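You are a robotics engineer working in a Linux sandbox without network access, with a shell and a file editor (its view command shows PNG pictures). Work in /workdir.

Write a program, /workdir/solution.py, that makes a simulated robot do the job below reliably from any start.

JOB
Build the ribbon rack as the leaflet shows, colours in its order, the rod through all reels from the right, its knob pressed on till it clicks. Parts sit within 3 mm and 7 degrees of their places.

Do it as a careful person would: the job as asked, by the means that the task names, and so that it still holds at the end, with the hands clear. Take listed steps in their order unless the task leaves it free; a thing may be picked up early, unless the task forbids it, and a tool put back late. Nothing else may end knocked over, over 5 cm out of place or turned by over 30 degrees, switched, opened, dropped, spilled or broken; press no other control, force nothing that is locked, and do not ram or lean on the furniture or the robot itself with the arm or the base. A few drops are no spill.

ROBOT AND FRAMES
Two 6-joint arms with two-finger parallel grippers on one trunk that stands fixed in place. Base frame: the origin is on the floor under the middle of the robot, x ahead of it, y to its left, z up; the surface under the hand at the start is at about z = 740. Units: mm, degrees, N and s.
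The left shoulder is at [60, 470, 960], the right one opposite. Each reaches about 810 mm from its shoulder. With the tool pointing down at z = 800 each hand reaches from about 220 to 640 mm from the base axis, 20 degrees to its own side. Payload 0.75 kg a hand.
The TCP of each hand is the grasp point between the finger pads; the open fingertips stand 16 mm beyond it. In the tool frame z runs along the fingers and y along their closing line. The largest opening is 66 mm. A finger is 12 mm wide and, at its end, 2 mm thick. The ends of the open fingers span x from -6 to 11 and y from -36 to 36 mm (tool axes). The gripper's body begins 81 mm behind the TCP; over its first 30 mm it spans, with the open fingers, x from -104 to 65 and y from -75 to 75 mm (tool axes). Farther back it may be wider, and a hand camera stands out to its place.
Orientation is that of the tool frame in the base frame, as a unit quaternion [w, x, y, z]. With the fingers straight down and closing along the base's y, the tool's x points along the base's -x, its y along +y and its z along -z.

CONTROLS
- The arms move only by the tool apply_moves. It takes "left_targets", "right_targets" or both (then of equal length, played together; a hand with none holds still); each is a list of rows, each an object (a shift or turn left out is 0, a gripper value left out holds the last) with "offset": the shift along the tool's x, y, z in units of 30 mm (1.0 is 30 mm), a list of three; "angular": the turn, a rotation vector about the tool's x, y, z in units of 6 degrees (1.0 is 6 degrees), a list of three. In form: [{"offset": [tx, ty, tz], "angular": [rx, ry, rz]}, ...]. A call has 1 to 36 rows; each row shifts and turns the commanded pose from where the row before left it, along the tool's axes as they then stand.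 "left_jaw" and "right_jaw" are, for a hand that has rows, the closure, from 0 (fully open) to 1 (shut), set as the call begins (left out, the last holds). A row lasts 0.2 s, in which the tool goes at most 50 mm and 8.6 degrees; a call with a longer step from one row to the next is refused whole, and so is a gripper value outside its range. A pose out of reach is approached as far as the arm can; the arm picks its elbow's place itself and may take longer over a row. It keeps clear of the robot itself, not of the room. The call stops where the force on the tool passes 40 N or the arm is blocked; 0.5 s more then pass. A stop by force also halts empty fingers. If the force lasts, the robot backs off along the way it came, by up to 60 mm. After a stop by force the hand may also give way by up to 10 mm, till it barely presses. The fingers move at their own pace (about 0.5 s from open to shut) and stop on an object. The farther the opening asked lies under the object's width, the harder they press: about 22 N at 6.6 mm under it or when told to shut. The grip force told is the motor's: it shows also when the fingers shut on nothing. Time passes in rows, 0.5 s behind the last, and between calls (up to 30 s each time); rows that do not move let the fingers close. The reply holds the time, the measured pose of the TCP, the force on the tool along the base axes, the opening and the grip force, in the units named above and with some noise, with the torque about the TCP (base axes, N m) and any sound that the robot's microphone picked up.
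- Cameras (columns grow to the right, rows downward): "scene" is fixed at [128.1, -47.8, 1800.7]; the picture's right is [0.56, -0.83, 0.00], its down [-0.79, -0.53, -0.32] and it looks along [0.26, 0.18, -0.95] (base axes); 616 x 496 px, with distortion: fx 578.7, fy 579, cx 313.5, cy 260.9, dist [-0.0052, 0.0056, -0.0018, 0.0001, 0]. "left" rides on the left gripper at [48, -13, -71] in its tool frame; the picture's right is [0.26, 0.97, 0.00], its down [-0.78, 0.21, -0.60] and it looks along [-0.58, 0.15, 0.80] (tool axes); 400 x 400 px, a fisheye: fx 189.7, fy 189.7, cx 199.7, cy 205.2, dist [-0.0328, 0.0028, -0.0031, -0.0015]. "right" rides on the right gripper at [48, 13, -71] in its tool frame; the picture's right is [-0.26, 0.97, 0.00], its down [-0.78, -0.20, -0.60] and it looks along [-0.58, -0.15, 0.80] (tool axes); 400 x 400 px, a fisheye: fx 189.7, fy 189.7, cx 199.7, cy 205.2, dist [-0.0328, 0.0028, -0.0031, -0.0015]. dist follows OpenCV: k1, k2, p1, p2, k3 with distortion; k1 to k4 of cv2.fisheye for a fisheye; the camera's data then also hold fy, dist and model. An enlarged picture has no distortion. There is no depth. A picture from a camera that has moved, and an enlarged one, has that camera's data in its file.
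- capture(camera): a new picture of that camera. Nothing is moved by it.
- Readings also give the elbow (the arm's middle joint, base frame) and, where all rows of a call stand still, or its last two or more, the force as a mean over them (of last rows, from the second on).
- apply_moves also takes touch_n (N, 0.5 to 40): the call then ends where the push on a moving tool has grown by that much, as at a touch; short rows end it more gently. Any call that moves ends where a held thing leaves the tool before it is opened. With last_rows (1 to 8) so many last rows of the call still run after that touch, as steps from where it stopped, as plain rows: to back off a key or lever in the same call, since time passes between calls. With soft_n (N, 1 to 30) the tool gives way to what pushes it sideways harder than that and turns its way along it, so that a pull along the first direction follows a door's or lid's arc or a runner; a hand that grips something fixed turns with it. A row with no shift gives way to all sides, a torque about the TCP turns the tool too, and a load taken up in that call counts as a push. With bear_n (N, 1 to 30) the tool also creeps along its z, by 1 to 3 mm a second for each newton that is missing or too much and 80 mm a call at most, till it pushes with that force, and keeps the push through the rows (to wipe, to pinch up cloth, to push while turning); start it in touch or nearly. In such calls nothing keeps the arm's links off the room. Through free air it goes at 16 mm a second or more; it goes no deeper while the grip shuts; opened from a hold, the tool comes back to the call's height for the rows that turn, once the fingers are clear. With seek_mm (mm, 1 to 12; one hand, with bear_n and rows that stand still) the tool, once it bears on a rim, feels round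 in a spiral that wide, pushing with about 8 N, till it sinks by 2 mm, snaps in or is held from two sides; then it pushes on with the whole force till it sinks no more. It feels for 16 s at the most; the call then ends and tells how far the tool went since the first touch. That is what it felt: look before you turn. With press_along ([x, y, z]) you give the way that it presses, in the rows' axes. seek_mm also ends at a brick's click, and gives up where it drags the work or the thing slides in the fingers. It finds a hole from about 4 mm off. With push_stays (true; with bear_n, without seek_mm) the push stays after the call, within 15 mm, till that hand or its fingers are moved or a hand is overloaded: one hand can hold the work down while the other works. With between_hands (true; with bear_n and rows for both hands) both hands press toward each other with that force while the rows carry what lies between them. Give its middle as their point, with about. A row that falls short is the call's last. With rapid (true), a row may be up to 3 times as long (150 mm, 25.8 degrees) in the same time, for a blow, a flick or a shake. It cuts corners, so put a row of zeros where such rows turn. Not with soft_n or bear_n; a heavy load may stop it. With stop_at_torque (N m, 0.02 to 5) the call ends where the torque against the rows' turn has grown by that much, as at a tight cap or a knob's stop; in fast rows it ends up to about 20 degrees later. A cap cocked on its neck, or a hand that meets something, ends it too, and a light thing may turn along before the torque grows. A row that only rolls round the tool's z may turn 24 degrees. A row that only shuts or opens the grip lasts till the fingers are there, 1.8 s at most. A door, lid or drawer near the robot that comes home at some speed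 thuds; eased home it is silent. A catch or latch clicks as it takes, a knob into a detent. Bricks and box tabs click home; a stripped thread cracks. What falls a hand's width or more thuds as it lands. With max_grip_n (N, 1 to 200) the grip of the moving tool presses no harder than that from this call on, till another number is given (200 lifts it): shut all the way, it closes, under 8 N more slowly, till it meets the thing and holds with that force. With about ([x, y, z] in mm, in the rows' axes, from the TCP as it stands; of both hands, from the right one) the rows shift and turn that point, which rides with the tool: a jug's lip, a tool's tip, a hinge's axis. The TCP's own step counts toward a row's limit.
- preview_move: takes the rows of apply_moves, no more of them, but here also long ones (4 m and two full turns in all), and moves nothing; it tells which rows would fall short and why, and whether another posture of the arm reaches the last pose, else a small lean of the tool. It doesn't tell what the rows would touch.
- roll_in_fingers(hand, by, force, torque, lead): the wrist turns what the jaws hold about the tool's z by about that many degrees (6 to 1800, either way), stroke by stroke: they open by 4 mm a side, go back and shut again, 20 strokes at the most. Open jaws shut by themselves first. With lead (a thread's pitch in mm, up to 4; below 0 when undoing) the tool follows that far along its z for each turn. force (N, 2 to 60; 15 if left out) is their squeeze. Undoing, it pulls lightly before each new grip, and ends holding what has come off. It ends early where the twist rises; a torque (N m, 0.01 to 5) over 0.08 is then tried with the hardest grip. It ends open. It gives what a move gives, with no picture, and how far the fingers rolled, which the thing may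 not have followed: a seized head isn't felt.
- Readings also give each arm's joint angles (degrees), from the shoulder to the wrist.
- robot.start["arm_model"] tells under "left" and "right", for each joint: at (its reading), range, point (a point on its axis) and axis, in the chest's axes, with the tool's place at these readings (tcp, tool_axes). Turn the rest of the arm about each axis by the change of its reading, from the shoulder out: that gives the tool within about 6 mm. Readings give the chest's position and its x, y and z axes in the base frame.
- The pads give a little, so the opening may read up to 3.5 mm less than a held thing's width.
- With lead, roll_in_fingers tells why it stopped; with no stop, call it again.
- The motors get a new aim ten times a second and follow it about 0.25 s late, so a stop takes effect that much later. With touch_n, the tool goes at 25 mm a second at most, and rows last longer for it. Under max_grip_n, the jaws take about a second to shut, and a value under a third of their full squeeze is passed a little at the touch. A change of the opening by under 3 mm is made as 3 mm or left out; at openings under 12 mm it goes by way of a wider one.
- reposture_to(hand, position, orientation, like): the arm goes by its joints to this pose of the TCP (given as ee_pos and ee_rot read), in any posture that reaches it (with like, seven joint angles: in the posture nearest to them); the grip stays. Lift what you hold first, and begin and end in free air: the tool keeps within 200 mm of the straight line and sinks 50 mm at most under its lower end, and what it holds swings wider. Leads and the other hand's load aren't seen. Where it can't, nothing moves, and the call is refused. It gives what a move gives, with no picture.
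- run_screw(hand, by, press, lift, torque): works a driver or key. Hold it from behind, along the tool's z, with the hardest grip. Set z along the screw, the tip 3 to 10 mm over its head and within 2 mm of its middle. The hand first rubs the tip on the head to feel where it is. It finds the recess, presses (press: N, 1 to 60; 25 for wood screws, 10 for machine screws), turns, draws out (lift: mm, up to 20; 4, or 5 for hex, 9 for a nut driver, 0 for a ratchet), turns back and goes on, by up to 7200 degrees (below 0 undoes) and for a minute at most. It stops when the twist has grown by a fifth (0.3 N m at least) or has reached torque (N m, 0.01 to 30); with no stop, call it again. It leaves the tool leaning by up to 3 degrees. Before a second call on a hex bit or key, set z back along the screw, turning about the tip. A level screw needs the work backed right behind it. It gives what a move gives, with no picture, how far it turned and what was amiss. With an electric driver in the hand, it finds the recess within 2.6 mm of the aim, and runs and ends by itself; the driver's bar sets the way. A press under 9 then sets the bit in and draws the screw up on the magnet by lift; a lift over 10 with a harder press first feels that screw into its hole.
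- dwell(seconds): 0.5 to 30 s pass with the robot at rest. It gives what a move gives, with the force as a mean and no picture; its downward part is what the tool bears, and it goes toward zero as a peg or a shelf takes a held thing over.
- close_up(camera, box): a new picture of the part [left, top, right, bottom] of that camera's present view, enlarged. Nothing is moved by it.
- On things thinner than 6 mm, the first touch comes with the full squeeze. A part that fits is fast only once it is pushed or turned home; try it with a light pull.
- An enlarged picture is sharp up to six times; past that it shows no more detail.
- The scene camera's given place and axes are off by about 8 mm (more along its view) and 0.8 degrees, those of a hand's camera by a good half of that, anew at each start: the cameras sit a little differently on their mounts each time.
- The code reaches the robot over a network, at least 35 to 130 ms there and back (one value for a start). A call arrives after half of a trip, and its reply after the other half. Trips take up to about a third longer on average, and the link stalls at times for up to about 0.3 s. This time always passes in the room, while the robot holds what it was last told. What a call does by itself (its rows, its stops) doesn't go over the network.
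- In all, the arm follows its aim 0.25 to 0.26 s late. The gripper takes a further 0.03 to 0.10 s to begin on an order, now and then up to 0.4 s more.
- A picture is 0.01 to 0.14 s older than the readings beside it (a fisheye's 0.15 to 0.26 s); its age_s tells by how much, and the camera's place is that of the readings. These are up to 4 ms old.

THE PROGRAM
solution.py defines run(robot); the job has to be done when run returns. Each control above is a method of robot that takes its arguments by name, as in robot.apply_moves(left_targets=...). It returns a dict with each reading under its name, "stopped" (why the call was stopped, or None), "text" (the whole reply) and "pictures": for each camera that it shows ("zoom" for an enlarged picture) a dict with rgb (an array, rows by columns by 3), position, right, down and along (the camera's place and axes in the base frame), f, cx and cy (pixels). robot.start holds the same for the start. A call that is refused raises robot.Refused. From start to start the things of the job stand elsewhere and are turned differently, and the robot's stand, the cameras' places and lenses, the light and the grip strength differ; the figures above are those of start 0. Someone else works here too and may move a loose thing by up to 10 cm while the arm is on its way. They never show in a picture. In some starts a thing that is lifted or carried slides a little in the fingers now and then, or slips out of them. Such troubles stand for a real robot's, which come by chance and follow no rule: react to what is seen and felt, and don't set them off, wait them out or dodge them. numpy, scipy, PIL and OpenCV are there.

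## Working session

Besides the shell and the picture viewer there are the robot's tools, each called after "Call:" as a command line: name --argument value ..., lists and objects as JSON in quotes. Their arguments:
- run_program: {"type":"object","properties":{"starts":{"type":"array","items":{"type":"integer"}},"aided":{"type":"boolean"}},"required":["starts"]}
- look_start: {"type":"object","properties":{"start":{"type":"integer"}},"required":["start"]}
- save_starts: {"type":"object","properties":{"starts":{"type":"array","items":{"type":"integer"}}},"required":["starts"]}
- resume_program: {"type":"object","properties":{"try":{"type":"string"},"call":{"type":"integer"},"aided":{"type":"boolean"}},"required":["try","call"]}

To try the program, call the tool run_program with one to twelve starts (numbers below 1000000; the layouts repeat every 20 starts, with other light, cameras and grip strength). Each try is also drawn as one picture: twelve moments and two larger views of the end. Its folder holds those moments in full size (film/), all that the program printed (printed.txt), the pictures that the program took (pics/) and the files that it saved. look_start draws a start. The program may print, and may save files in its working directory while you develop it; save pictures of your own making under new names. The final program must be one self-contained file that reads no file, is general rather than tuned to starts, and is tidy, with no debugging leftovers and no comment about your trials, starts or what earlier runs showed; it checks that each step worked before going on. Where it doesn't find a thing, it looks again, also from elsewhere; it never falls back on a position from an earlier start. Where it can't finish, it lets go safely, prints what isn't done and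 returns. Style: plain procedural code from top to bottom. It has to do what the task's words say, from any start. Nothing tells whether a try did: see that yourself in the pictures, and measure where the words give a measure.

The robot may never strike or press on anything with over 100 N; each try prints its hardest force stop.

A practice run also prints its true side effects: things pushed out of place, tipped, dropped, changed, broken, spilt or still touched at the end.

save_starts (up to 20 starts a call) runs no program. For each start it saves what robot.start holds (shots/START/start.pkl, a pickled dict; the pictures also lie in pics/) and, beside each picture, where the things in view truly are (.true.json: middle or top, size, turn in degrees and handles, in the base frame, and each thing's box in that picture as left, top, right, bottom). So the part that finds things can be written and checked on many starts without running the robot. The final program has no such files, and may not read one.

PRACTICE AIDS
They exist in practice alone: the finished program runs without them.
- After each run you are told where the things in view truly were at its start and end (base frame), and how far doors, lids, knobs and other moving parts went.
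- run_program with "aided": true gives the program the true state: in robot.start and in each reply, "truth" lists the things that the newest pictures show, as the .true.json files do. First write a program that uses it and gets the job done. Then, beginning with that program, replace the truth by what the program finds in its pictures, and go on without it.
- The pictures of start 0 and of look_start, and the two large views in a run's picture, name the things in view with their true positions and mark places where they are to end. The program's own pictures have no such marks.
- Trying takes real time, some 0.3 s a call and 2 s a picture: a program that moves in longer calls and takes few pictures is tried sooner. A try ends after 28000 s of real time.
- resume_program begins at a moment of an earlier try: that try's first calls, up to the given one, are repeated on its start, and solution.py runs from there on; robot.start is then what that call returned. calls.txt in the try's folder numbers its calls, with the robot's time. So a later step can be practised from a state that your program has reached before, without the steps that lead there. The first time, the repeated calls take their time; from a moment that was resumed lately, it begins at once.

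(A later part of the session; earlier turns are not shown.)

Call:
run_program --starts '[31,27,38,36,26,37,20,22,23,24,25,29]' --aided true

```text
start 31: the program crashed; ended at 0 s after 0 calls; force stops 0; side effects: none; picture: runs/025_start31/film.png
truly, at the start (base frame, mm): ribbon rack base middle [451.0, -273.0, 752.0], turned -86.0 degrees; rack end middle [480.0, 217.0, 784.0], turned -105.0 degrees; rack divider middle [469.0, 178.0, 783.0], turned -105.0 degrees; rack divider middle [459.0, 139.0, 783.0], turned -105.0 degrees; rack divider middle [449.0, 100.0, 783.0], turned -105.0 degrees; rack divider middle [439.0, 62.0, 783.0], turned -105.0 degrees; rack end middle [429.0, 23.0, 784.0], turned -105.0 degrees; red satin reel middle [252.0, 140.0, 778.0], turned 80.0 degrees; yellow satin reel middle [281.0, 300.0, 778.0], turned 79.0 degrees; green satin reel middle [242.0, 87.0, 778.0], turned 80.0 degrees; blue satin reel middle [271.0, 247.0, 778.0], turned 79.0 degrees; purple satin reel middle [262.0, 193.0, 778.0], turned 80.0 degrees; reel rod middle [276.0, -394.0, 760.0], turned -7.0 degrees; guide bar middle [312.0, -140.0, 746.0], turned -104.0 degrees; rod knob middle [236.0, -95.0, 750.0], turned 141.0 degrees; slotted stand middle [454.0, 120.0, 750.0], turned -105.0 degrees
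truly, at the end (base frame, mm): ribbon rack base middle [451.0, -273.0, 752.0], turned -86.0 degrees; rack end middle [480.0, 217.0, 784.0], turned -105.0 degrees; rack divider middle [469.0, 178.0, 783.0], turned -105.0 degrees; rack divider middle [459.0, 139.0, 783.0], turned -105.0 degrees; rack divider middle [449.0, 100.0, 783.0], turned -105.0 degrees; rack divider middle [439.0, 62.0, 783.0], turned -105.0 degrees; rack end middle [429.0, 23.0, 784.0], turned -105.0 degrees; red satin reel middle [252.0, 140.0, 778.0], turned 80.0 degrees; yellow satin reel middle [281.0, 300.0, 778.0], turned 79.0 degrees; green satin reel middle [242.0, 87.0, 778.0], turned 80.0 degrees; blue satin reel middle [271.0, 247.0, 778.0], turned 79.0 degrees; purple satin reel middle [262.0, 193.0, 778.0], turned 80.0 degrees; reel rod middle [276.0, -394.0, 760.0], turned -7.0 degrees; guide bar middle [312.0, -140.0, 746.0], turned -104.0 degrees; rod knob middle [236.0, -95.0, 750.0], turned 141.0 degrees; slotted stand middle [454.0, 120.0, 750.0], turned -105.0 degrees
le>
  File "solution.py", line 2399, in run
    _run(r)
    ~~~~^^^
  File "solution.py", line 2209, in run
    while steps and carry_out(w, *steps[0]):
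                    ~~~~~~~~~^^^^^^^^^^^^^^
  File "solution.py", line 2200, in carry_out
    step(w, *names)
    ~~~~^^^^^^^^^^^
  File "solution.py", line 2330, in g
    dbg('STEP',d); w['todo']=d; save_world(w); return f(w,*a)
                                                      ~^^^^^^
  File "solution.py", line 1523, in survey
    camera, view = find(w, "leaflet")
                   ~~~~^^^^^^^^^^^^^^
  File "solution.py", line 2377, in find
    try: return _find2(w,name)
                ~~~~~~^^^^^^^^
  File "solution.py", line 2280, in find
    dbg('FIND',name); r=_find(w,name,*a,**k); T=where(w,name); dbg('FOUND',name,r[0],T[:3,3].round(1),'yaw %.1f'%yaw_of(T),'up',T[2,:3]); return r
                        ~~~~~^^^^^^^^^^^^^^^
  File "solution.py", line 1489, in find
    for camera in cameras(w, near, [1 if name == "leaflet" else 0.2, 0, -1]):
                  ~~~~~~~^^^^^^^^^^^^^^^^^^^^^^^^^^^^^^^^^^^^^^^^^^^^^^^^^^^
  File "solution.py", line 1456, in cameras
    stand_clear(w)
    ~~~~~~~~~~~^^^
  File "solution.py", line 1135, in stand_clear
    park(w, hand)
    ~~~~^^^^^^^^^
  File "solution.py", line 1130, in park
    travel(w, hand, goal, None if held(w, hand) else 66)
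    ~~~~~~^^^^^^^^^^^^^^^^^^^^^^^^^^^^^^^^^^^^^^^^^^^^^^
  File "solution.py", line 2355, in travel
    try: return _travel2(w,hand,goal,*a,**k)
                ~~~~~~~~^^^^^^^^^^^^^^^^^^^^
  File "solution.py", line 2289, in travel
    t=_time.time(); _travel(w,hand,goal,*a,**k); o=miss(w,hand,goal,PINCH)
                    ~~~~~~~^^^^^^^^^^^^^^^^^^^^
  File "solution.py", line 1020, in travel
    follow(w, hand, best[1], width)
    ~~~~~~^^^^^^^^^^^^^^^^^^^^^^^^^
  File "solution.py", line 2365, in follow
    return _follow(w,hand,poses,width)
  File "solution.py", line 964, in follow
    command(w, {hand: led(w, hand, [reading_for(w, hand, T) for T in poses])}, **jaw_option(hand, width))
                      ~~~^^^^^^^^^^^^^^^^^^^^^^^^^^^^^^^^^^^^^^^^^^^^^^^^^^^
  File "solution.py", line 924, in led
    strain = np.clip((commanded(w, hand) - last - sag) / friction, -1, 1)
                      ~~~~~~~~~^^^^^^^^^
  File "solution.py", line 917, in commanded
    return joints_for(hand, w["aim"][hand])[0]
                            ~~~~~~~~^^^^^^
KeyError: 'left'

start 27: the program crashed; ended at 0 s after 0 calls; force stops 0; side effects: none; picture: runs/025_start27/film.png
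truly, at the start (base frame, mm): ribbon rack base middle [457.0, -72.0, 752.0], turned 11.0 degrees; rack end middle [512.0, 250.0, 784.0], turned -103.0 degrees; rack divider middle [503.0, 211.0, 783.0], turned -103.0 degrees; rack divider middle [494.0, 172.0, 783.0], turned -103.0 degrees; rack divider middle [486.0, 133.0, 783.0], turned -103.0 degrees; rack divider middle [477.0, 94.0, 783.0], turned -103.0 degrees; rack end middle [468.0, 55.0, 784.0], turned -103.0 degrees; red satin reel middle [302.0, 169.0, 778.0], turned 67.0 degrees; yellow satin reel middle [365.0, 318.0, 778.0], turned 67.0 degrees; green satin reel middle [280.0, 120.0, 778.0], turned 67.0 degrees; blue satin reel middle [344.0, 269.0, 778.0], turned 67.0 degrees; purple satin reel middle [323.0, 219.0, 778.0], turned 67.0 degrees; reel rod middle [325.0, -283.0, 760.0], turned -4.0 degrees; guide bar middle [420.0, -332.0, 746.0], turned 79.0 degrees; rod knob middle [267.0, -8.0, 750.0], turned 108.0 degrees; reel cradle middle [323.0, 219.0, 747.0], turned -113.0 degrees
truly, at the end (base frame, mm): ribbon rack base middle [457.0, -72.0, 752.0], turned 11.0 degrees; rack end middle [512.0, 250.0, 784.0], turned -103.0 degrees; rack divider middle [503.0, 211.0, 783.0], turned -103.0 degrees; rack divider middle [494.0, 172.0, 783.0], turned -103.0 degrees; rack divider middle [486.0, 133.0, 783.0], turned -103.0 degrees; rack divider middle [477.0, 94.0, 783.0], turned -103.0 degrees; rack end middle [468.0, 55.0, 784.0], turned -103.0 degrees; red satin reel middle [302.0, 169.0, 778.0], turned 67.0 degrees; yellow satin reel middle [365.0, 318.0, 778.0], turned 67.0 degrees; green satin reel middle [280.0, 120.0, 778.0], turned 67.0 degrees; blue satin reel middle [344.0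, 269.0, 778.0], turned 67.0 degrees; purple satin reel middle [323.0, 219.0, 778.0], turned 67.0 degrees; reel rod middle [325.0, -283.0, 760.0], turned -4.0 degrees; guide bar middle [420.0, -332.0, 746.0], turned 79.0 degrees; rod knob middle [267.0, -8.0, 750.0], turned 108.0 degrees; reel cradle middle [323.0, 219.0, 747.0], turned -113.0 degrees
le>
  File "solution.py", line 2399, in run
    _run(r)
    ~~~~^^^
  File "solution.py", line 2209, in run
    while steps and carry_out(w, *steps[0]):
                    ~~~~~~~~~^^^^^^^^^^^^^^
  File "solution.py", line 2200, in carry_out
    step(w, *names)
    ~~~~^^^^^^^^^^^
  File "solution.py", line 2330, in g
    dbg('STEP',d); w['todo']=d; save_world(w); return f(w,*a)
                                                      ~^^^^^^
  File "solution.py", line 1523, in survey
    camera, view = find(w, "leaflet")
                   ~~~~^^^^^^^^^^^^^^
  File "solution.py", line 2377, in find
    try: return _find2(w,name)
                ~~~~~~^^^^^^^^
  File "solution.py", line 2280, in find
    dbg('FIND',name); r=_find(w,name,*a,**k); T=where(w,name); dbg('FOUND',name,r[0],T[:3,3].round(1),'yaw %.1f'%yaw_of(T),'up',T[2,:3]); return r
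                        ~~~~~^^^^^^^^^^^^^^^
  File "solution.py", line 1489, in find
    for camera in cameras(w, near, [1 if name == "leaflet" else 0.2, 0, -1]):
                  ~~~~~~~^^^^^^^^^^^^^^^^^^^^^^^^^^^^^^^^^^^^^^^^^^^^^^^^^^^
  File "solution.py", line 1456, in cameras
    stand_clear(w)
    ~~~~~~~~~~~^^^
  File "solution.py", line 1135, in stand_clear
    park(w, hand)
    ~~~~^^^^^^^^^
  File "solution.py", line 1130, in park
    travel(w, hand, goal, None if held(w, hand) else 66)
    ~~~~~~^^^^^^^^^^^^^^^^^^^^^^^^^^^^^^^^^^^^^^^^^^^^^^
  File "solution.py", line 2355, in travel
    try: return _travel2(w,hand,goal,*a,**k)
                ~~~~~~~~^^^^^^^^^^^^^^^^^^^^
  File "solution.py", line 2289, in travel
    t=_time.time(); _travel(w,hand,goal,*a,**k); o=miss(w,hand,goal,PINCH)
                    ~~~~~~~^^^^^^^^^^^^^^^^^^^^
  File "solution.py", line 1020, in travel
    follow(w, hand, best[1], width)
    ~~~~~~^^^^^^^^^^^^^^^^^^^^^^^^^
  File "solution.py", line 2365, in follow
    return _follow(w,hand,poses,width)
  File "solution.py", line 964, in follow
    command(w, {hand: led(w, hand, [reading_for(w, hand, T) for T in poses])}, **jaw_option(hand, width))
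                      ~~~^^^^^^^^^^^^^^^^^^^^^^^^^^^^^^^^^^^^^^^^^^^^^^^^^^^
  File "solution.py", line 924, in led
    strain = np.clip((commanded(w, hand) - last - sag) / friction, -1, 1)
                      ~~~~~~~~~^^^^^^^^^
  File "solution.py", line 917, in commanded
    return joints_for(hand, w["aim"][hand])[0]
                            ~~~~~~~~^^^^^^
KeyError: 'left'

start 38: the program crashed; ended at 0 s after 0 calls; force stops 0; side effects: none; picture: runs/025_start38/film.png
truly, at the start (base frame, mm): ribbon rack base middle [569.0, -10.0, 752.0], turned -62.0 degrees; rack end middle [564.0, 425.0, 784.0], turned -77.0 degrees; rack divider middle [573.0, 386.0, 783.0], turned -77.0 degrees; rack divider middle [582.0, 347.0, 783.0], turned -77.0 degrees; rack divider middle [591.0, 308.0, 783.0], turned -77.0 degrees; rack divider middle [600.0, 269.0, 783.0], turned -77.0 degrees; rack end middle [609.0, 230.0, 784.0], turned -77.0 degrees; red satin reel middle [371.0, 144.0, 778.0], turned 93.0 degrees; yellow satin reel middle [363.0, 305.0, 778.0], turned 93.0 degrees; green satin reel middle [373.0, 90.0, 778.0], turned 93.0 degrees; blue satin reel middle [366.0, 251.0, 778.0], turned 92.0 degrees; purple satin reel middle [368.0, 198.0, 778.0], turned 93.0 degrees; reel rod middle [385.0, -221.0, 760.0], turned -15.0 degrees; guide bar middle [324.0, -219.0, 762.0], turned -104.0 degrees; rod knob middle [399.0, 22.0, 750.0], turned 2.0 degrees; rod rest middle [353.0, -227.0, 751.0], turned -104.0 degrees
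truly, at the end (base frame, mm): ribbon rack base middle [569.0, -10.0, 752.0], turned -62.0 degrees; rack end middle [564.0, 425.0, 784.0], turned -77.0 degrees; rack divider middle [573.0, 386.0, 783.0], turned -77.0 degrees; rack divider middle [582.0, 347.0, 783.0], turned -77.0 degrees; rack divider middle [591.0, 308.0, 783.0], turned -77.0 degrees; rack divider middle [600.0, 269.0, 783.0], turned -77.0 degrees; rack end middle [609.0, 230.0, 784.0], turned -77.0 degrees; red satin reel middle [371.0, 144.0, 778.0], turned 93.0 degrees; yellow satin reel middle [363.0, 305.0, 778.0], turned 93.0 degrees; green satin reel middle [373.0, 90.0, 778.0], turned 93.0 degrees; blue satin reel middle [366.0, 251.0, 778.0], turned 92.0 degrees; purple satin reel middle [368.0, 198.0, 778.0], turned 93.0 degrees; reel rod middle [385.0, -221.0, 760.0], turned -15.0 degrees; guide bar middle [324.0, -219.0, 762.0], turned -104.0 degrees; rod knob middle [399.0, 22.0, 750.0], turned 2.0 degrees; rod rest middle [353.0, -227.0, 751.0], turned -104.0 degrees
le>
  File "solution.py", line 2399, in run
    _run(r)
    ~~~~^^^
  File "solution.py", line 2209, in run
    while steps and carry_out(w, *steps[0]):
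                    ~~~~~~~~~^^^^^^^^^^^^^^
  File "solution.py", line 2200, in carry_out
    step(w, *names)
    ~~~~^^^^^^^^^^^
  File "solution.py", line 2330, in g
    dbg('STEP',d); w['todo']=d; save_world(w); return f(w,*a)
                                                      ~^^^^^^
  File "solution.py", line 1523, in survey
    camera, view = find(w, "leaflet")
                   ~~~~^^^^^^^^^^^^^^
  File "solution.py", line 2377, in find
    try: return _find2(w,name)
                ~~~~~~^^^^^^^^
  File "solution.py", line 2280, in find
    dbg('FIND',name); r=_find(w,name,*a,**k); T=where(w,name); dbg('FOUND',name,r[0],T[:3,3].round(1),'yaw %.1f'%yaw_of(T),'up',T[2,:3]); return r
                        ~~~~~^^^^^^^^^^^^^^^
  File "solution.py", line 1489, in find
    for camera in cameras(w, near, [1 if name == "leaflet" else 0.2, 0, -1]):
                  ~~~~~~~^^^^^^^^^^^^^^^^^^^^^^^^^^^^^^^^^^^^^^^^^^^^^^^^^^^
  File "solution.py", line 1456, in cameras
    stand_clear(w)
    ~~~~~~~~~~~^^^
  File "solution.py", line 1135, in stand_clear
    park(w, hand)
    ~~~~^^^^^^^^^
  File "solution.py", line 1130, in park
    travel(w, hand, goal, None if held(w, hand) else 66)
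    ~~~~~~^^^^^^^^^^^^^^^^^^^^^^^^^^^^^^^^^^^^^^^^^^^^^^
  File "solution.py", line 2355, in travel
    try: return _travel2(w,hand,goal,*a,**k)
                ~~~~~~~~^^^^^^^^^^^^^^^^^^^^
  File "solution.py", line 2289, in travel
    t=_time.time(); _travel(w,hand,goal,*a,**k); o=miss(w,hand,goal,PINCH)
                    ~~~~~~~^^^^^^^^^^^^^^^^^^^^
  File "solution.py", line 1020, in travel
    follow(w, hand, best[1], width)
    ~~~~~~^^^^^^^^^^^^^^^^^^^^^^^^^
  File "solution.py", line 2365, in follow
    return _follow(w,hand,poses,width)
  File "solution.py", line 964, in follow
    command(w, {hand: led(w, hand, [reading_for(w, hand, T) for T in poses])}, **jaw_option(hand, width))
                      ~~~^^^^^^^^^^^^^^^^^^^^^^^^^^^^^^^^^^^^^^^^^^^^^^^^^^^
  File "solution.py", line 924, in led
    strain = np.clip((commanded(w, hand) - last - sag) / friction, -1, 1)
                      ~~~~~~~~~^^^^^^^^^
  File "solution.py", line 917, in commanded
    return joints_for(hand, w["aim"][hand])[0]
                            ~~~~~~~~^^^^^^
KeyError: 'left'

start 36: the program crashed; ended at 0 s after 0 calls; force stops 0; side effects: none; picture: runs/025_start36/film.png
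truly, at the start (base frame, mm): ribbon rack base middle [495.0, -58.0, 752.0], turned -111.0 degrees; rack end middle [545.0, 309.0, 784.0], turned -98.0 degrees; rack divider middle [540.0, 270.0, 783.0], turned -98.0 degrees; rack divider middle [534.0, 230.0, 783.0], turned -98.0 degrees; rack divider middle [529.0, 190.0, 783.0], turned -98.0 degrees; rack divider middle [524.0, 151.0, 783.0], turned -98.0 degrees; rack end middle [519.0, 111.0, 784.0], turned -98.0 degrees; red satin reel middle [412.0, 243.0, 778.0], turned 89.0 degrees; yellow satin reel middle [415.0, 404.0, 778.0], turned 89.0 degrees; green satin reel middle [412.0, 189.0, 778.0], turned 89.0 degrees; blue satin reel middle [414.0, 350.0, 778.0], turned 89.0 degrees; purple satin reel middle [413.0, 297.0, 778.0], turned 89.0 degrees; reel rod middle [337.0, -229.0, 760.0], turned -18.0 degrees; guide bar middle [415.0, -393.0, 746.0], turned 91.0 degrees; rod knob middle [346.0, 142.0, 750.0], turned 68.0 degrees; rod rest middle [304.0, -233.0, 751.0], turned -107.0 degrees
truly, at the end (base frame, mm): ribbon rack base middle [495.0, -58.0, 752.0], turned -111.0 degrees; rack end middle [545.0, 309.0, 784.0], turned -98.0 degrees; rack divider middle [540.0, 270.0, 783.0], turned -98.0 degrees; rack divider middle [534.0, 230.0, 783.0], turned -98.0 degrees; rack divider middle [529.0, 190.0, 783.0], turned -98.0 degrees; rack divider middle [524.0, 151.0, 783.0], turned -98.0 degrees; rack end middle [519.0, 111.0, 784.0], turned -98.0 degrees; red satin reel middle [412.0, 243.0, 778.0], turned 89.0 degrees; yellow satin reel middle [415.0, 404.0, 778.0], turned 89.0 degrees; green satin reel middle [412.0, 189.0, 778.0], turned 89.0 degrees; blue satin reel middle [414.0, 350.0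, 778.0], turned 89.0 degrees; purple satin reel middle [413.0, 297.0, 778.0], turned 89.0 degrees; reel rod middle [337.0, -229.0, 760.0], turned -18.0 degrees; guide bar middle [415.0, -393.0, 746.0], turned 91.0 degrees; rod knob middle [346.0, 142.0, 750.0], turned 68.0 degrees; rod rest middle [304.0, -233.0, 751.0], turned -107.0 degrees
le>
  File "solution.py", line 2399, in run
    _run(r)
    ~~~~^^^
  File "solution.py", line 2209, in run
    while steps and carry_out(w, *steps[0]):
                    ~~~~~~~~~^^^^^^^^^^^^^^
  File "solution.py", line 2200, in carry_out
    step(w, *names)
    ~~~~^^^^^^^^^^^
  File "solution.py", line 2330, in g
    dbg('STEP',d); w['todo']=d; save_world(w); return f(w,*a)
                                                      ~^^^^^^
  File "solution.py", line 1523, in survey
    camera, view = find(w, "leaflet")
                   ~~~~^^^^^^^^^^^^^^
  File "solution.py", line 2377, in find
    try: return _find2(w,name)
                ~~~~~~^^^^^^^^
  File "solution.py", line 2280, in find
    dbg('FIND',name); r=_find(w,name,*a,**k); T=where(w,name); dbg('FOUND',name,r[0],T[:3,3].round(1),'yaw %.1f'%yaw_of(T),'up',T[2,:3]); return r
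                        ~~~~~^^^^^^^^^^^^^^^
  File "solution.py", line 1489, in find
    for camera in cameras(w, near, [1 if name == "leaflet" else 0.2, 0, -1]):
                  ~~~~~~~^^^^^^^^^^^^^^^^^^^^^^^^^^^^^^^^^^^^^^^^^^^^^^^^^^^
  File "solution.py", line 1456, in cameras
    stand_clear(w)
    ~~~~~~~~~~~^^^
  File "solution.py", line 1135, in stand_clear
    park(w, hand)
    ~~~~^^^^^^^^^
  File "solution.py", line 1130, in park
    travel(w, hand, goal, None if held(w, hand) else 66)
    ~~~~~~^^^^^^^^^^^^^^^^^^^^^^^^^^^^^^^^^^^^^^^^^^^^^^
  File "solution.py", line 2355, in travel
    try: return _travel2(w,hand,goal,*a,**k)
                ~~~~~~~~^^^^^^^^^^^^^^^^^^^^
  File "solution.py", line 2289, in travel
    t=_time.time(); _travel(w,hand,goal,*a,**k); o=miss(w,hand,goal,PINCH)
                    ~~~~~~~^^^^^^^^^^^^^^^^^^^^
  File "solution.py", line 1020, in travel
    follow(w, hand, best[1], width)
    ~~~~~~^^^^^^^^^^^^^^^^^^^^^^^^^
  File "solution.py", line 2365, in follow
    return _follow(w,hand,poses,width)
  File "solution.py", line 964, in follow
    command(w, {hand: led(w, hand, [reading_for(w, hand, T) for T in poses])}, **jaw_option(hand, width))
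                      ~~~^^^^^^^^^^^^^^^^^^^^^^^^^^^^^^^^^^^^^^^^^^^^^^^^^^^
  File "solution.py", line 924, in led
    strain = np.clip((commanded(w, hand) - last - sag) / friction, -1, 1)
                      ~~~~~~~~~^^^^^^^^^
  File "solution.py", line 917, in commanded
    return joints_for(hand, w["aim"][hand])[0]
                            ~~~~~~~~^^^^^^
KeyError: 'left'

start 26: the program crashed; ended at 0 s after 0 calls; force stops 0; side effects: none; picture: runs/025_start26/film.png
truly, at the start (base frame, mm): ribbon rack base middle [453.0, -69.0, 752.0], turned 70.0 degrees; rack end middle [486.0, 320.0, 784.0], turned -84.0 degrees; rack divider middle [491.0, 280.0, 783.0], turned -84.0 degrees; rack divider middle [495.0, 240.0, 783.0], turned -84.0 degrees; rack divider middle [500.0, 201.0, 783.0], turned -84.0 degrees; rack divider middle [504.0, 161.0, 783.0], turned -84.0 degrees; rack end middle [508.0, 121.0, 784.0], turned -84.0 degrees; red satin reel middle [229.0, 98.0, 778.0], turned 90.0 degrees; yellow satin reel middle [229.0, 260.0, 778.0], turned 90.0 degrees; green satin reel middle [229.0, 44.0, 778.0], turned 90.0 degrees; blue satin reel middle [229.0, 206.0, 778.0], turned 90.0 degrees; purple satin reel middle [229.0, 152.0, 778.0], turned 90.0 degrees; reel rod middle [325.0, -342.0, 760.0], turned -8.0 degrees; guide bar middle [285.0, -191.0, 746.0], turned -103.0 degrees; rod knob middle [299.0, -3.0, 750.0], turned -119.0 degrees; reel cradle middle [229.0, 152.0, 747.0], turned -90.0 degrees
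truly, at the end (base frame, mm): ribbon rack base middle [453.0, -69.0, 752.0], turned 70.0 degrees; rack end middle [486.0, 320.0, 784.0], turned -84.0 degrees; rack divider middle [491.0, 280.0, 783.0], turned -84.0 degrees; rack divider middle [495.0, 240.0, 783.0], turned -84.0 degrees; rack divider middle [500.0, 201.0, 783.0], turned -84.0 degrees; rack divider middle [504.0, 161.0, 783.0], turned -84.0 degrees; rack end middle [508.0, 121.0, 784.0], turned -84.0 degrees; red satin reel middle [229.0, 98.0, 778.0], turned 90.0 degrees; yellow satin reel middle [229.0, 260.0, 778.0], turned 90.0 degrees; green satin reel middle [229.0, 44.0, 778.0], turned 90.0 degrees; blue satin reel middle [229.0, 206.0, 778.0], turned 90.0 degrees; purple satin reel middle [229.0, 152.0, 778.0], turned 90.0 degrees; reel rod middle [325.0, -342.0, 760.0], turned -8.0 degrees; guide bar middle [285.0, -191.0, 746.0], turned -103.0 degrees; rod knob middle [299.0, -3.0, 750.0], turned -119.0 degrees; reel cradle middle [229.0, 152.0, 747.0], turned -90.0 degrees
le>
  File "solution.py", line 2399, in run
    _run(r)
    ~~~~^^^
  File "solution.py", line 2209, in run
    while steps and carry_out(w, *steps[0]):
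                    ~~~~~~~~~^^^^^^^^^^^^^^
  File "solution.py", line 2200, in carry_out
    step(w, *names)
    ~~~~^^^^^^^^^^^
  File "solution.py", line 2330, in g
    dbg('STEP',d); w['todo']=d; save_world(w); return f(w,*a)
                                                      ~^^^^^^
  File "solution.py", line 1523, in survey
    camera, view = find(w, "leaflet")
                   ~~~~^^^^^^^^^^^^^^
  File "solution.py", line 2377, in find
    try: return _find2(w,name)
                ~~~~~~^^^^^^^^
  File "solution.py", line 2280, in find
    dbg('FIND',name); r=_find(w,name,*a,**k); T=where(w,name); dbg('FOUND',name,r[0],T[:3,3].round(1),'yaw %.1f'%yaw_of(T),'up',T[2,:3]); return r
                        ~~~~~^^^^^^^^^^^^^^^
  File "solution.py", line 1489, in find
    for camera in cameras(w, near, [1 if name == "leaflet" else 0.2, 0, -1]):
                  ~~~~~~~^^^^^^^^^^^^^^^^^^^^^^^^^^^^^^^^^^^^^^^^^^^^^^^^^^^
  File "solution.py", line 1456, in cameras
    stand_clear(w)
    ~~~~~~~~~~~^^^
  File "solution.py", line 1135, in stand_clear
    park(w, hand)
    ~~~~^^^^^^^^^
  File "solution.py", line 1130, in park
    travel(w, hand, goal, None if held(w, hand) else 66)
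    ~~~~~~^^^^^^^^^^^^^^^^^^^^^^^^^^^^^^^^^^^^^^^^^^^^^^
  File "solution.py", line 2355, in travel
    try: return _travel2(w,hand,goal,*a,**k)
                ~~~~~~~~^^^^^^^^^^^^^^^^^^^^
  File "solution.py", line 2289, in travel
    t=_time.time(); _travel(w,hand,goal,*a,**k); o=miss(w,hand,goal,PINCH)
                    ~~~~~~~^^^^^^^^^^^^^^^^^^^^
  File "solution.py", line 1020, in travel
    follow(w, hand, best[1], width)
    ~~~~~~^^^^^^^^^^^^^^^^^^^^^^^^^
  File "solution.py", line 2365, in follow
    return _follow(w,hand,poses,width)
  File "solution.py", line 964, in follow
    command(w, {hand: led(w, hand, [reading_for(w, hand, T) for T in poses])}, **jaw_option(hand, width))
                      ~~~^^^^^^^^^^^^^^^^^^^^^^^^^^^^^^^^^^^^^^^^^^^^^^^^^^^
  File "solution.py", line 924, in led
    strain = np.clip((commanded(w, hand) - last - sag) / friction, -1, 1)
                      ~~~~~~~~~^^^^^^^^^
  File "solution.py", line 917, in commanded
    return joints_for(hand, w["aim"][hand])[0]
                            ~~~~~~~~^^^^^^
KeyError: 'left'

start 37: the program crashed; ended at 0 s after 0 calls; force stops 0; side effects: none; picture: runs/025_start37/film.png
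truly, at the start (base frame, mm): ribbon rack base middle [515.0, 30.0, 752.0], turned -95.0 degrees; rack end middle [510.0, 385.0, 784.0], turned -96.0 degrees; rack divider middle [506.0, 345.0, 783.0], turned -96.0 degrees; rack divider middle [502.0, 305.0, 783.0], turned -96.0 degrees; rack divider middle [498.0, 265.0, 783.0], turned -96.0 degrees; rack divider middle [494.0, 225.0, 783.0], turned -96.0 degrees; rack end middle [490.0, 185.0, 784.0], turned -96.0 degrees; red satin reel middle [307.0, 293.0, 778.0], turned 82.0 degrees; yellow satin reel middle [330.0, 453.0, 778.0], turned 82.0 degrees; green satin reel middle [300.0, 240.0, 778.0], turned 82.0 degrees; blue satin reel middle [322.0, 400.0, 778.0], turned 82.0 degrees; purple satin reel middle [315.0, 346.0, 778.0], turned 82.0 degrees; reel rod middle [493.0, -198.0, 760.0], turned 7.0 degrees; guide bar middle [406.0, -177.0, 762.0], turned 98.0 degrees; rod knob middle [307.0, 40.0, 750.0], turned -19.0 degrees; reel cradle middle [315.0, 346.0, 747.0], turned -98.0 degrees
truly, at the end (base frame, mm): ribbon rack base middle [515.0, 30.0, 752.0], turned -95.0 degrees; rack end middle [510.0, 385.0, 784.0], turned -96.0 degrees; rack divider middle [506.0, 345.0, 783.0], turned -96.0 degrees; rack divider middle [502.0, 305.0, 783.0], turned -96.0 degrees; rack divider middle [498.0, 265.0, 783.0], turned -96.0 degrees; rack divider middle [494.0, 225.0, 783.0], turned -96.0 degrees; rack end middle [490.0, 185.0, 784.0], turned -96.0 degrees; red satin reel middle [307.0, 293.0, 778.0], turned 82.0 degrees; yellow satin reel middle [330.0, 453.0, 778.0], turned 82.0 degrees; green satin reel middle [300.0, 240.0, 778.0], turned 82.0 degrees; blue satin reel middle [322.0, 400.0, 778.0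], turned 82.0 degrees; purple satin reel middle [315.0, 346.0, 778.0], turned 82.0 degrees; reel rod middle [493.0, -198.0, 760.0], turned 7.0 degrees; guide bar middle [406.0, -177.0, 762.0], turned 98.0 degrees; rod knob middle [307.0, 40.0, 750.0], turned -19.0 degrees; reel cradle middle [315.0, 346.0, 747.0], turned -98.0 degrees
le>
  File "solution.py", line 2399, in run
    _run(r)
    ~~~~^^^
  File "solution.py", line 2209, in run
    while steps and carry_out(w, *steps[0]):
                    ~~~~~~~~~^^^^^^^^^^^^^^
  File "solution.py", line 2200, in carry_out
    step(w, *names)
    ~~~~^^^^^^^^^^^
  File "solution.py", line 2330, in g
    dbg('STEP',d); w['todo']=d; save_world(w); return f(w,*a)
                                                      ~^^^^^^
  File "solution.py", line 1523, in survey
    camera, view = find(w, "leaflet")
                   ~~~~^^^^^^^^^^^^^^
  File "solution.py", line 2377, in find
    try: return _find2(w,name)
                ~~~~~~^^^^^^^^
  File "solution.py", line 2280, in find
    dbg('FIND',name); r=_find(w,name,*a,**k); T=where(w,name); dbg('FOUND',name,r[0],T[:3,3].round(1),'yaw %.1f'%yaw_of(T),'up',T[2,:3]); return r
                        ~~~~~^^^^^^^^^^^^^^^
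  File "solution.py", line 1489, in find
    for camera in cameras(w, near, [1 if name == "leaflet" else 0.2, 0, -1]):
                  ~~~~~~~^^^^^^^^^^^^^^^^^^^^^^^^^^^^^^^^^^^^^^^^^^^^^^^^^^^
  File "solution.py", line 1456, in cameras
    stand_clear(w)
    ~~~~~~~~~~~^^^
  File "solution.py", line 1135, in stand_clear
    park(w, hand)
    ~~~~^^^^^^^^^
  File "solution.py", line 1130, in park
    travel(w, hand, goal, None if held(w, hand) else 66)
    ~~~~~~^^^^^^^^^^^^^^^^^^^^^^^^^^^^^^^^^^^^^^^^^^^^^^
  File "solution.py", line 2355, in travel
    try: return _travel2(w,hand,goal,*a,**k)
                ~~~~~~~~^^^^^^^^^^^^^^^^^^^^
  File "solution.py", line 2289, in travel
    t=_time.time(); _travel(w,hand,goal,*a,**k); o=miss(w,hand,goal,PINCH)
                    ~~~~~~~^^^^^^^^^^^^^^^^^^^^
  File "solution.py", line 1020, in travel
    follow(w, hand, best[1], width)
    ~~~~~~^^^^^^^^^^^^^^^^^^^^^^^^^
  File "solution.py", line 2365, in follow
    return _follow(w,hand,poses,width)
  File "solution.py", line 964, in follow
    command(w, {hand: led(w, hand, [reading_for(w, hand, T) for T in poses])}, **jaw_option(hand, width))
                      ~~~^^^^^^^^^^^^^^^^^^^^^^^^^^^^^^^^^^^^^^^^^^^^^^^^^^^
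  File "solution.py", line 924, in led
    strain = np.clip((commanded(w, hand) - last - sag) / friction, -1, 1)
                      ~~~~~~~~~^^^^^^^^^
  File "solution.py", line 917, in commanded
    return joints_for(hand, w["aim"][hand])[0]
                            ~~~~~~~~^^^^^^
KeyError: 'left'

start 20: the program crashed; ended at 0 s after 0 calls; force stops 0; side effects: none; picture: runs/025_start20/film.png
truly, at the start (base frame, mm): ribbon rack base middle [445.0, 25.0, 752.0], turned 164.0 degrees; rack end middle [430.0, 492.0, 784.0], turned -81.0 degrees; rack divider middle [437.0, 453.0, 783.0], turned -81.0 degrees; rack divider middle [443.0, 413.0, 783.0], turned -81.0 degrees; rack divider middle [449.0, 374.0, 783.0], turned -81.0 degrees; rack divider middle [455.0, 334.0, 783.0], turned -81.0 degrees; rack end middle [461.0, 294.0, 784.0], turned -81.0 degrees; red satin reel middle [293.0, 263.0, 778.0], turned 82.0 degrees; yellow satin reel middle [314.0, 424.0, 778.0], turned 82.0 degrees; green satin reel middle [285.0, 210.0, 778.0], turned 82.0 degrees; blue satin reel middle [307.0, 370.0, 778.0], turned 82.0 degrees; purple satin reel middle [300.0, 317.0, 778.0], turned 82.0 degrees; reel rod middle [370.0, -266.0, 760.0], turned 29.0 degrees; guide bar middle [454.0, -126.0, 746.0], turned 173.0 degrees; rod knob middle [291.0, 123.0, 750.0], turned 3.0 degrees; slotted stand middle [446.0, 393.0, 750.0], turned -81.0 degrees
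truly, at the end (base frame, mm): ribbon rack base middle [445.0, 25.0, 752.0], turned 164.0 degrees; rack end middle [430.0, 492.0, 784.0], turned -81.0 degrees; rack divider middle [437.0, 453.0, 783.0], turned -81.0 degrees; rack divider middle [443.0, 413.0, 783.0], turned -81.0 degrees; rack divider middle [449.0, 374.0, 783.0], turned -81.0 degrees; rack divider middle [455.0, 334.0, 783.0], turned -81.0 degrees; rack end middle [461.0, 294.0, 784.0], turned -81.0 degrees; red satin reel middle [293.0, 263.0, 778.0], turned 82.0 degrees; yellow satin reel middle [314.0, 424.0, 778.0], turned 82.0 degrees; green satin reel middle [285.0, 210.0, 778.0], turned 82.0 degrees; blue satin reel middle [307.0, 370.0, 778.0], turned 82.0 degrees; purple satin reel middle [300.0, 317.0, 778.0], turned 82.0 degrees; reel rod middle [370.0, -266.0, 760.0], turned 29.0 degrees; guide bar middle [454.0, -126.0, 746.0], turned 173.0 degrees; rod knob middle [291.0, 123.0, 750.0], turned 3.0 degrees; slotted stand middle [446.0, 393.0, 750.0], turned -81.0 degrees
le>
  File "solution.py", line 2399, in run
    _run(r)
    ~~~~^^^
  File "solution.py", line 2209, in run
    while steps and carry_out(w, *steps[0]):
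                    ~~~~~~~~~^^^^^^^^^^^^^^
  File "solution.py", line 2200, in carry_out
    step(w, *names)
    ~~~~^^^^^^^^^^^
  File "solution.py", line 2330, in g
    dbg('STEP',d); w['todo']=d; save_world(w); return f(w,*a)
                                                      ~^^^^^^
  File "solution.py", line 1523, in survey
    camera, view = find(w, "leaflet")
                   ~~~~^^^^^^^^^^^^^^
  File "solution.py", line 2377, in find
    try: return _find2(w,name)
                ~~~~~~^^^^^^^^
  File "solution.py", line 2280, in find
    dbg('FIND',name); r=_find(w,name,*a,**k); T=where(w,name); dbg('FOUND',name,r[0],T[:3,3].round(1),'yaw %.1f'%yaw_of(T),'up',T[2,:3]); return r
                        ~~~~~^^^^^^^^^^^^^^^
  File "solution.py", line 1489, in find
    for camera in cameras(w, near, [1 if name == "leaflet" else 0.2, 0, -1]):
                  ~~~~~~~^^^^^^^^^^^^^^^^^^^^^^^^^^^^^^^^^^^^^^^^^^^^^^^^^^^
  File "solution.py", line 1456, in cameras
    stand_clear(w)
    ~~~~~~~~~~~^^^
  File "solution.py", line 1135, in stand_clear
    park(w, hand)
    ~~~~^^^^^^^^^
  File "solution.py", line 1130, in park
    travel(w, hand, goal, None if held(w, hand) else 66)
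    ~~~~~~^^^^^^^^^^^^^^^^^^^^^^^^^^^^^^^^^^^^^^^^^^^^^^
  File "solution.py", line 2355, in travel
    try: return _travel2(w,hand,goal,*a,**k)
                ~~~~~~~~^^^^^^^^^^^^^^^^^^^^
  File "solution.py", line 2289, in travel
    t=_time.time(); _travel(w,hand,goal,*a,**k); o=miss(w,hand,goal,PINCH)
                    ~~~~~~~^^^^^^^^^^^^^^^^^^^^
  File "solution.py", line 1020, in travel
    follow(w, hand, best[1], width)
    ~~~~~~^^^^^^^^^^^^^^^^^^^^^^^^^
  File "solution.py", line 2365, in follow
    return _follow(w,hand,poses,width)
  File "solution.py", line 964, in follow
    command(w, {hand: led(w, hand, [reading_for(w, hand, T) for T in poses])}, **jaw_option(hand, width))
                      ~~~^^^^^^^^^^^^^^^^^^^^^^^^^^^^^^^^^^^^^^^^^^^^^^^^^^^
  File "solution.py", line 924, in led
    strain = np.clip((commanded(w, hand) - last - sag) / friction, -1, 1)
                      ~~~~~~~~~^^^^^^^^^
  File "solution.py", line 917, in commanded
    return joints_for(hand, w["aim"][hand])[0]
                            ~~~~~~~~^^^^^^
KeyError: 'left'

start 22: the program crashed; ended at 0 s after 0 calls; force stops 0; side effects: none; picture: runs/025_start22/film.png
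truly, at the start (base frame, mm): ribbon rack base middle [387.0, -14.0, 752.0], turned 71.0 degrees; rack end middle [444.0, 373.0, 784.0], turned -91.0 degrees; rack divider middle [443.0, 333.0, 783.0], turned -91.0 degrees; rack divider middle [442.0, 293.0, 783.0], turned -91.0 degrees; rack divider middle [441.0, 253.0, 783.0], turned -91.0 degrees; rack divider middle [440.0, 213.0, 783.0], turned -91.0 degrees; rack end middle [439.0, 173.0, 784.0], turned -91.0 degrees; red satin reel middle [259.0, 262.0, 778.0], turned 89.0 degrees; yellow satin reel middle [263.0, 424.0, 778.0], turned 88.0 degrees; green satin reel middle [258.0, 208.0, 778.0], turned 89.0 degrees; blue satin reel middle [262.0, 370.0, 778.0], turned 88.0 degrees; purple satin reel middle [260.0, 316.0, 778.0], turned 89.0 degrees; reel rod middle [280.0, -262.0, 760.0], turned 25.0 degrees; guide bar middle [437.0, -217.0, 746.0], turned 155.0 degrees; rod knob middle [355.0, 243.0, 750.0], turned -52.0 degrees; rod rest middle [259.0, -287.0, 751.0], turned -64.0 degrees
truly, at the end (base frame, mm): ribbon rack base middle [387.0, -14.0, 752.0], turned 71.0 degrees; rack end middle [444.0, 373.0, 784.0], turned -91.0 degrees; rack divider middle [443.0, 333.0, 783.0], turned -91.0 degrees; rack divider middle [442.0, 293.0, 783.0], turned -91.0 degrees; rack divider middle [441.0, 253.0, 783.0], turned -91.0 degrees; rack divider middle [440.0, 213.0, 783.0], turned -91.0 degrees; rack end middle [439.0, 173.0, 784.0], turned -91.0 degrees; red satin reel middle [259.0, 262.0, 778.0], turned 89.0 degrees; yellow satin reel middle [263.0, 424.0, 778.0], turned 88.0 degrees; green satin reel middle [258.0, 208.0, 778.0], turned 89.0 degrees; blue satin reel middle [262.0, 370.0, 778.0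], turned 88.0 degrees; purple satin reel middle [260.0, 316.0, 778.0], turned 89.0 degrees; reel rod middle [280.0, -262.0, 760.0], turned 25.0 degrees; guide bar middle [437.0, -217.0, 746.0], turned 155.0 degrees; rod knob middle [355.0, 243.0, 750.0], turned -52.0 degrees; rod rest middle [259.0, -287.0, 751.0], turned -64.0 degrees
le>
  File "solution.py", line 2399, in run
    _run(r)
    ~~~~^^^
  File "solution.py", line 2209, in run
    while steps and carry_out(w, *steps[0]):
                    ~~~~~~~~~^^^^^^^^^^^^^^
  File "solution.py", line 2200, in carry_out
    step(w, *names)
    ~~~~^^^^^^^^^^^
  File "solution.py", line 2330, in g
    dbg('STEP',d); w['todo']=d; save_world(w); return f(w,*a)
                                                      ~^^^^^^
  File "solution.py", line 1523, in survey
    camera, view = find(w, "leaflet")
                   ~~~~^^^^^^^^^^^^^^
  File "solution.py", line 2377, in find
    try: return _find2(w,name)
                ~~~~~~^^^^^^^^
  File "solution.py", line 2280, in find
    dbg('FIND',name); r=_find(w,name,*a,**k); T=where(w,name); dbg('FOUND',name,r[0],T[:3,3].round(1),'yaw %.1f'%yaw_of(T),'up',T[2,:3]); return r
                        ~~~~~^^^^^^^^^^^^^^^
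  File "solution.py", line 1489, in find
    for camera in cameras(w, near, [1 if name == "leaflet" else 0.2, 0, -1]):
                  ~~~~~~~^^^^^^^^^^^^^^^^^^^^^^^^^^^^^^^^^^^^^^^^^^^^^^^^^^^
  File "solution.py", line 1456, in cameras
    stand_clear(w)
    ~~~~~~~~~~~^^^
  File "solution.py", line 1135, in stand_clear
    park(w, hand)
    ~~~~^^^^^^^^^
  File "solution.py", line 1130, in park
    travel(w, hand, goal, None if held(w, hand) else 66)
    ~~~~~~^^^^^^^^^^^^^^^^^^^^^^^^^^^^^^^^^^^^^^^^^^^^^^
  File "solution.py", line 2355, in travel
    try: return _travel2(w,hand,goal,*a,**k)
                ~~~~~~~~^^^^^^^^^^^^^^^^^^^^
  File "solution.py", line 2289, in travel
    t=_time.time(); _travel(w,hand,goal,*a,**k); o=miss(w,hand,goal,PINCH)
                    ~~~~~~~^^^^^^^^^^^^^^^^^^^^
  File "solution.py", line 1020, in travel
    follow(w, hand, best[1], width)
    ~~~~~~^^^^^^^^^^^^^^^^^^^^^^^^^
  File "solution.py", line 2365, in follow
    return _follow(w,hand,poses,width)
  File "solution.py", line 964, in follow
    command(w, {hand: led(w, hand, [reading_for(w, hand, T) for T in poses])}, **jaw_option(hand, width))
                      ~~~^^^^^^^^^^^^^^^^^^^^^^^^^^^^^^^^^^^^^^^^^^^^^^^^^^^
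  File "solution.py", line 924, in led
    strain = np.clip((commanded(w, hand) - last - sag) / friction, -1, 1)
                      ~~~~~~~~~^^^^^^^^^
  File "solution.py", line 917, in commanded
    return joints_for(hand, w["aim"][hand])[0]
                            ~~~~~~~~^^^^^^
KeyError: 'left'

start 23: the program crashed; ended at 0 s after 0 calls; force stops 0; side effects: none; picture: runs/025_start23/film.png
truly, at the start (base frame, mm): ribbon rack base middle [501.0, 16.0, 752.0], turned -12.0 degrees; rack end middle [477.0, 382.0, 784.0], turned -73.0 degrees; rack divider middle [489.0, 344.0, 783.0], turned -73.0 degrees; rack divider middle [500.0, 306.0, 783.0], turned -73.0 degrees; rack divider middle [512.0, 267.0, 783.0], turned -73.0 degrees; rack divider middle [523.0, 229.0, 783.0], turned -73.0 degrees; rack end middle [535.0, 191.0, 784.0], turned -73.0 degrees; red satin reel middle [316.0, 304.0, 778.0], turned 89.0 degrees; yellow satin reel middle [318.0, 466.0, 778.0], turned 89.0 degrees; green satin reel middle [315.0, 250.0, 778.0], turned 89.0 degrees; blue satin reel middle [317.0, 412.0, 778.0], turned 89.0 degrees; purple satin reel middle [316.0, 358.0, 778.0], turned 89.0 degrees; reel rod middle [328.0, -239.0, 760.0], turned -7.0 degrees; guide bar middle [443.0, -246.0, 746.0], turned -74.0 degrees; rod knob middle [259.0, 106.0, 750.0], turned 84.0 degrees; rod rest middle [297.0, -249.0, 751.0], turned -96.0 degrees
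truly, at the end (base frame, mm): ribbon rack base middle [501.0, 16.0, 752.0], turned -12.0 degrees; rack end middle [477.0, 382.0, 784.0], turned -73.0 degrees; rack divider middle [489.0, 344.0, 783.0], turned -73.0 degrees; rack divider middle [500.0, 306.0, 783.0], turned -73.0 degrees; rack divider middle [512.0, 267.0, 783.0], turned -73.0 degrees; rack divider middle [523.0, 229.0, 783.0], turned -73.0 degrees; rack end middle [535.0, 191.0, 784.0], turned -73.0 degrees; red satin reel middle [316.0, 304.0, 778.0], turned 89.0 degrees; yellow satin reel middle [318.0, 466.0, 778.0], turned 89.0 degrees; green satin reel middle [315.0, 250.0, 778.0], turned 89.0 degrees; blue satin reel middle [317.0, 412.0, 778.0], turned 89.0 degrees; purple satin reel middle [316.0, 358.0, 778.0], turned 89.0 degrees; reel rod middle [328.0, -239.0, 760.0], turned -7.0 degrees; guide bar middle [443.0, -246.0, 746.0], turned -74.0 degrees; rod knob middle [259.0, 106.0, 750.0], turned 84.0 degrees; rod rest middle [297.0, -249.0, 751.0], turned -96.0 degrees
le>
  File "solution.py", line 2399, in run
    _run(r)
    ~~~~^^^
  File "solution.py", line 2209, in run
    while steps and carry_out(w, *steps[0]):
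                    ~~~~~~~~~^^^^^^^^^^^^^^
  File "solution.py", line 2200, in carry_out
    step(w, *names)
    ~~~~^^^^^^^^^^^
  File "solution.py", line 2330, in g
    dbg('STEP',d); w['todo']=d; save_world(w); return f(w,*a)
                                                      ~^^^^^^
  File "solution.py", line 1523, in survey
    camera, view = find(w, "leaflet")
                   ~~~~^^^^^^^^^^^^^^
  File "solution.py", line 2377, in find
    try: return _find2(w,name)
                ~~~~~~^^^^^^^^
  File "solution.py", line 2280, in find
    dbg('FIND',name); r=_find(w,name,*a,**k); T=where(w,name); dbg('FOUND',name,r[0],T[:3,3].round(1),'yaw %.1f'%yaw_of(T),'up',T[2,:3]); return r
                        ~~~~~^^^^^^^^^^^^^^^
  File "solution.py", line 1489, in find
    for camera in cameras(w, near, [1 if name == "leaflet" else 0.2, 0, -1]):
                  ~~~~~~~^^^^^^^^^^^^^^^^^^^^^^^^^^^^^^^^^^^^^^^^^^^^^^^^^^^
  File "solution.py", line 1456, in cameras
    stand_clear(w)
    ~~~~~~~~~~~^^^
  File "solution.py", line 1135, in stand_clear
    park(w, hand)
    ~~~~^^^^^^^^^
  File "solution.py", line 1130, in park
    travel(w, hand, goal, None if held(w, hand) else 66)
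    ~~~~~~^^^^^^^^^^^^^^^^^^^^^^^^^^^^^^^^^^^^^^^^^^^^^^
  File "solution.py", line 2355, in travel
    try: return _travel2(w,hand,goal,*a,**k)
                ~~~~~~~~^^^^^^^^^^^^^^^^^^^^
  File "solution.py", line 2289, in travel
    t=_time.time(); _travel(w,hand,goal,*a,**k); o=miss(w,hand,goal,PINCH)
                    ~~~~~~~^^^^^^^^^^^^^^^^^^^^
  File "solution.py", line 1020, in travel
    follow(w, hand, best[1], width)
    ~~~~~~^^^^^^^^^^^^^^^^^^^^^^^^^
  File "solution.py", line 2365, in follow
    return _follow(w,hand,poses,width)
  File "solution.py", line 964, in follow
    command(w, {hand: led(w, hand, [reading_for(w, hand, T) for T in poses])}, **jaw_option(hand, width))
                      ~~~^^^^^^^^^^^^^^^^^^^^^^^^^^^^^^^^^^^^^^^^^^^^^^^^^^^
  File "solution.py", line 924, in led
    strain = np.clip((commanded(w, hand) - last - sag) / friction, -1, 1)
                      ~~~~~~~~~^^^^^^^^^
  File "solution.py", line 917, in commanded
    return joints_for(hand, w["aim"][hand])[0]
                            ~~~~~~~~^^^^^^
KeyError: 'left'

start 24: the program crashed; ended at 0 s after 0 calls; force stops 0; side effects: none; picture: runs/025_start24/film.png
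truly, at the start (base frame, mm): ribbon rack base middle [498.0, -14.0, 752.0], turned -107.0 degrees; rack end middle [591.0, 424.0, 784.0], turned -109.0 degrees; rack divider middle [578.0, 386.0, 783.0], turned -109.0 degrees; rack divider middle [565.0, 348.0, 783.0], turned -109.0 degrees; rack divider middle [552.0, 310.0, 783.0], turned -109.0 degrees; rack divider middle [539.0, 272.0, 783.0], turned -109.0 degrees; rack end middle [526.0, 235.0, 784.0], turned -109.0 degrees; red satin reel middle [338.0, 257.0, 778.0], turned 72.0 degrees; yellow satin reel middle [389.0, 411.0, 778.0], turned 71.0 degrees; green satin reel middle [321.0, 206.0, 778.0], turned 72.0 degrees; blue satin reel middle [372.0, 359.0, 778.0], turned 71.0 degrees; purple satin reel middle [355.0, 308.0, 778.0], turned 72.0 degrees; reel rod middle [387.0, -273.0, 760.0], turned 3.0 degrees; guide bar middle [486.0, -315.0, 746.0], turned 104.0 degrees; rod knob middle [370.0, 9.0, 750.0], turned -137.0 degrees; reel cradle middle [355.0, 308.0, 747.0], turned -109.0 degrees
truly, at the end (base frame, mm): ribbon rack base middle [498.0, -14.0, 752.0], turned -107.0 degrees; rack end middle [591.0, 424.0, 784.0], turned -109.0 degrees; rack divider middle [578.0, 386.0, 783.0], turned -109.0 degrees; rack divider middle [565.0, 348.0, 783.0], turned -109.0 degrees; rack divider middle [552.0, 310.0, 783.0], turned -109.0 degrees; rack divider middle [539.0, 272.0, 783.0], turned -109.0 degrees; rack end middle [526.0, 235.0, 784.0], turned -109.0 degrees; red satin reel middle [338.0, 257.0, 778.0], turned 72.0 degrees; yellow satin reel middle [389.0, 411.0, 778.0], turned 71.0 degrees; green satin reel middle [321.0, 206.0, 778.0], turned 72.0 degrees; blue satin reel middle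 [372.0, 359.0, 778.0], turned 71.0 degrees; purple satin reel middle [355.0, 308.0, 778.0], turned 72.0 degrees; reel rod middle [387.0, -273.0, 760.0], turned 3.0 degrees; guide bar middle [486.0, -315.0, 746.0], turned 104.0 degrees; rod knob middle [370.0, 9.0, 750.0], turned -137.0 degrees; reel cradle middle [355.0, 308.0, 747.0], turned -109.0 degrees
le>
  File "solution.py", line 2399, in run
    _run(r)
    ~~~~^^^
  File "solution.py", line 2209, in run
    while steps and carry_out(w, *steps[0]):
                    ~~~~~~~~~^^^^^^^^^^^^^^
  File "solution.py", line 2200, in carry_out
    step(w, *names)
    ~~~~^^^^^^^^^^^
  File "solution.py", line 2330, in g
    dbg('STEP',d); w['todo']=d; save_world(w); return f(w,*a)
                                                      ~^^^^^^
  File "solution.py", line 1523, in survey
    camera, view = find(w, "leaflet")
                   ~~~~^^^^^^^^^^^^^^
  File "solution.py", line 2377, in find
    try: return _find2(w,name)
                ~~~~~~^^^^^^^^
  File "solution.py", line 2280, in find
    dbg('FIND',name); r=_find(w,name,*a,**k); T=where(w,name); dbg('FOUND',name,r[0],T[:3,3].round(1),'yaw %.1f'%yaw_of(T),'up',T[2,:3]); return r
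                        ~~~~~^^^^^^^^^^^^^^^
  File "solution.py", line 1489, in find
    for camera in cameras(w, near, [1 if name == "leaflet" else 0.2, 0, -1]):
                  ~~~~~~~^^^^^^^^^^^^^^^^^^^^^^^^^^^^^^^^^^^^^^^^^^^^^^^^^^^
  File "solution.py", line 1456, in cameras
    stand_clear(w)
    ~~~~~~~~~~~^^^
  File "solution.py", line 1135, in stand_clear
    park(w, hand)
    ~~~~^^^^^^^^^
  File "solution.py", line 1130, in park
    travel(w, hand, goal, None if held(w, hand) else 66)
    ~~~~~~^^^^^^^^^^^^^^^^^^^^^^^^^^^^^^^^^^^^^^^^^^^^^^
  File "solution.py", line 2355, in travel
    try: return _travel2(w,hand,goal,*a,**k)
                ~~~~~~~~^^^^^^^^^^^^^^^^^^^^
  File "solution.py", line 2289, in travel
    t=_time.time(); _travel(w,hand,goal,*a,**k); o=miss(w,hand,goal,PINCH)
                    ~~~~~~~^^^^^^^^^^^^^^^^^^^^
  File "solution.py", line 1020, in travel
    follow(w, hand, best[1], width)
    ~~~~~~^^^^^^^^^^^^^^^^^^^^^^^^^
  File "solution.py", line 2365, in follow
    return _follow(w,hand,poses,width)
  File "solution.py", line 964, in follow
    command(w, {hand: led(w, hand, [reading_for(w, hand, T) for T in poses])}, **jaw_option(hand, width))
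                      ~~~^^^^^^^^^^^^^^^^^^^^^^^^^^^^^^^^^^^^^^^^^^^^^^^^^^^
  File "solution.py", line 924, in led
    strain = np.clip((commanded(w, hand) - last - sag) / friction, -1, 1)
                      ~~~~~~~~~^^^^^^^^^
  File "solution.py", line 917, in commanded
    return joints_for(hand, w["aim"][hand])[0]
                            ~~~~~~~~^^^^^^
KeyError: 'left'

start 25: the program crashed; ended at 0 s after 0 calls; force stops 0; side effects: none; picture: runs/025_start25/film.png
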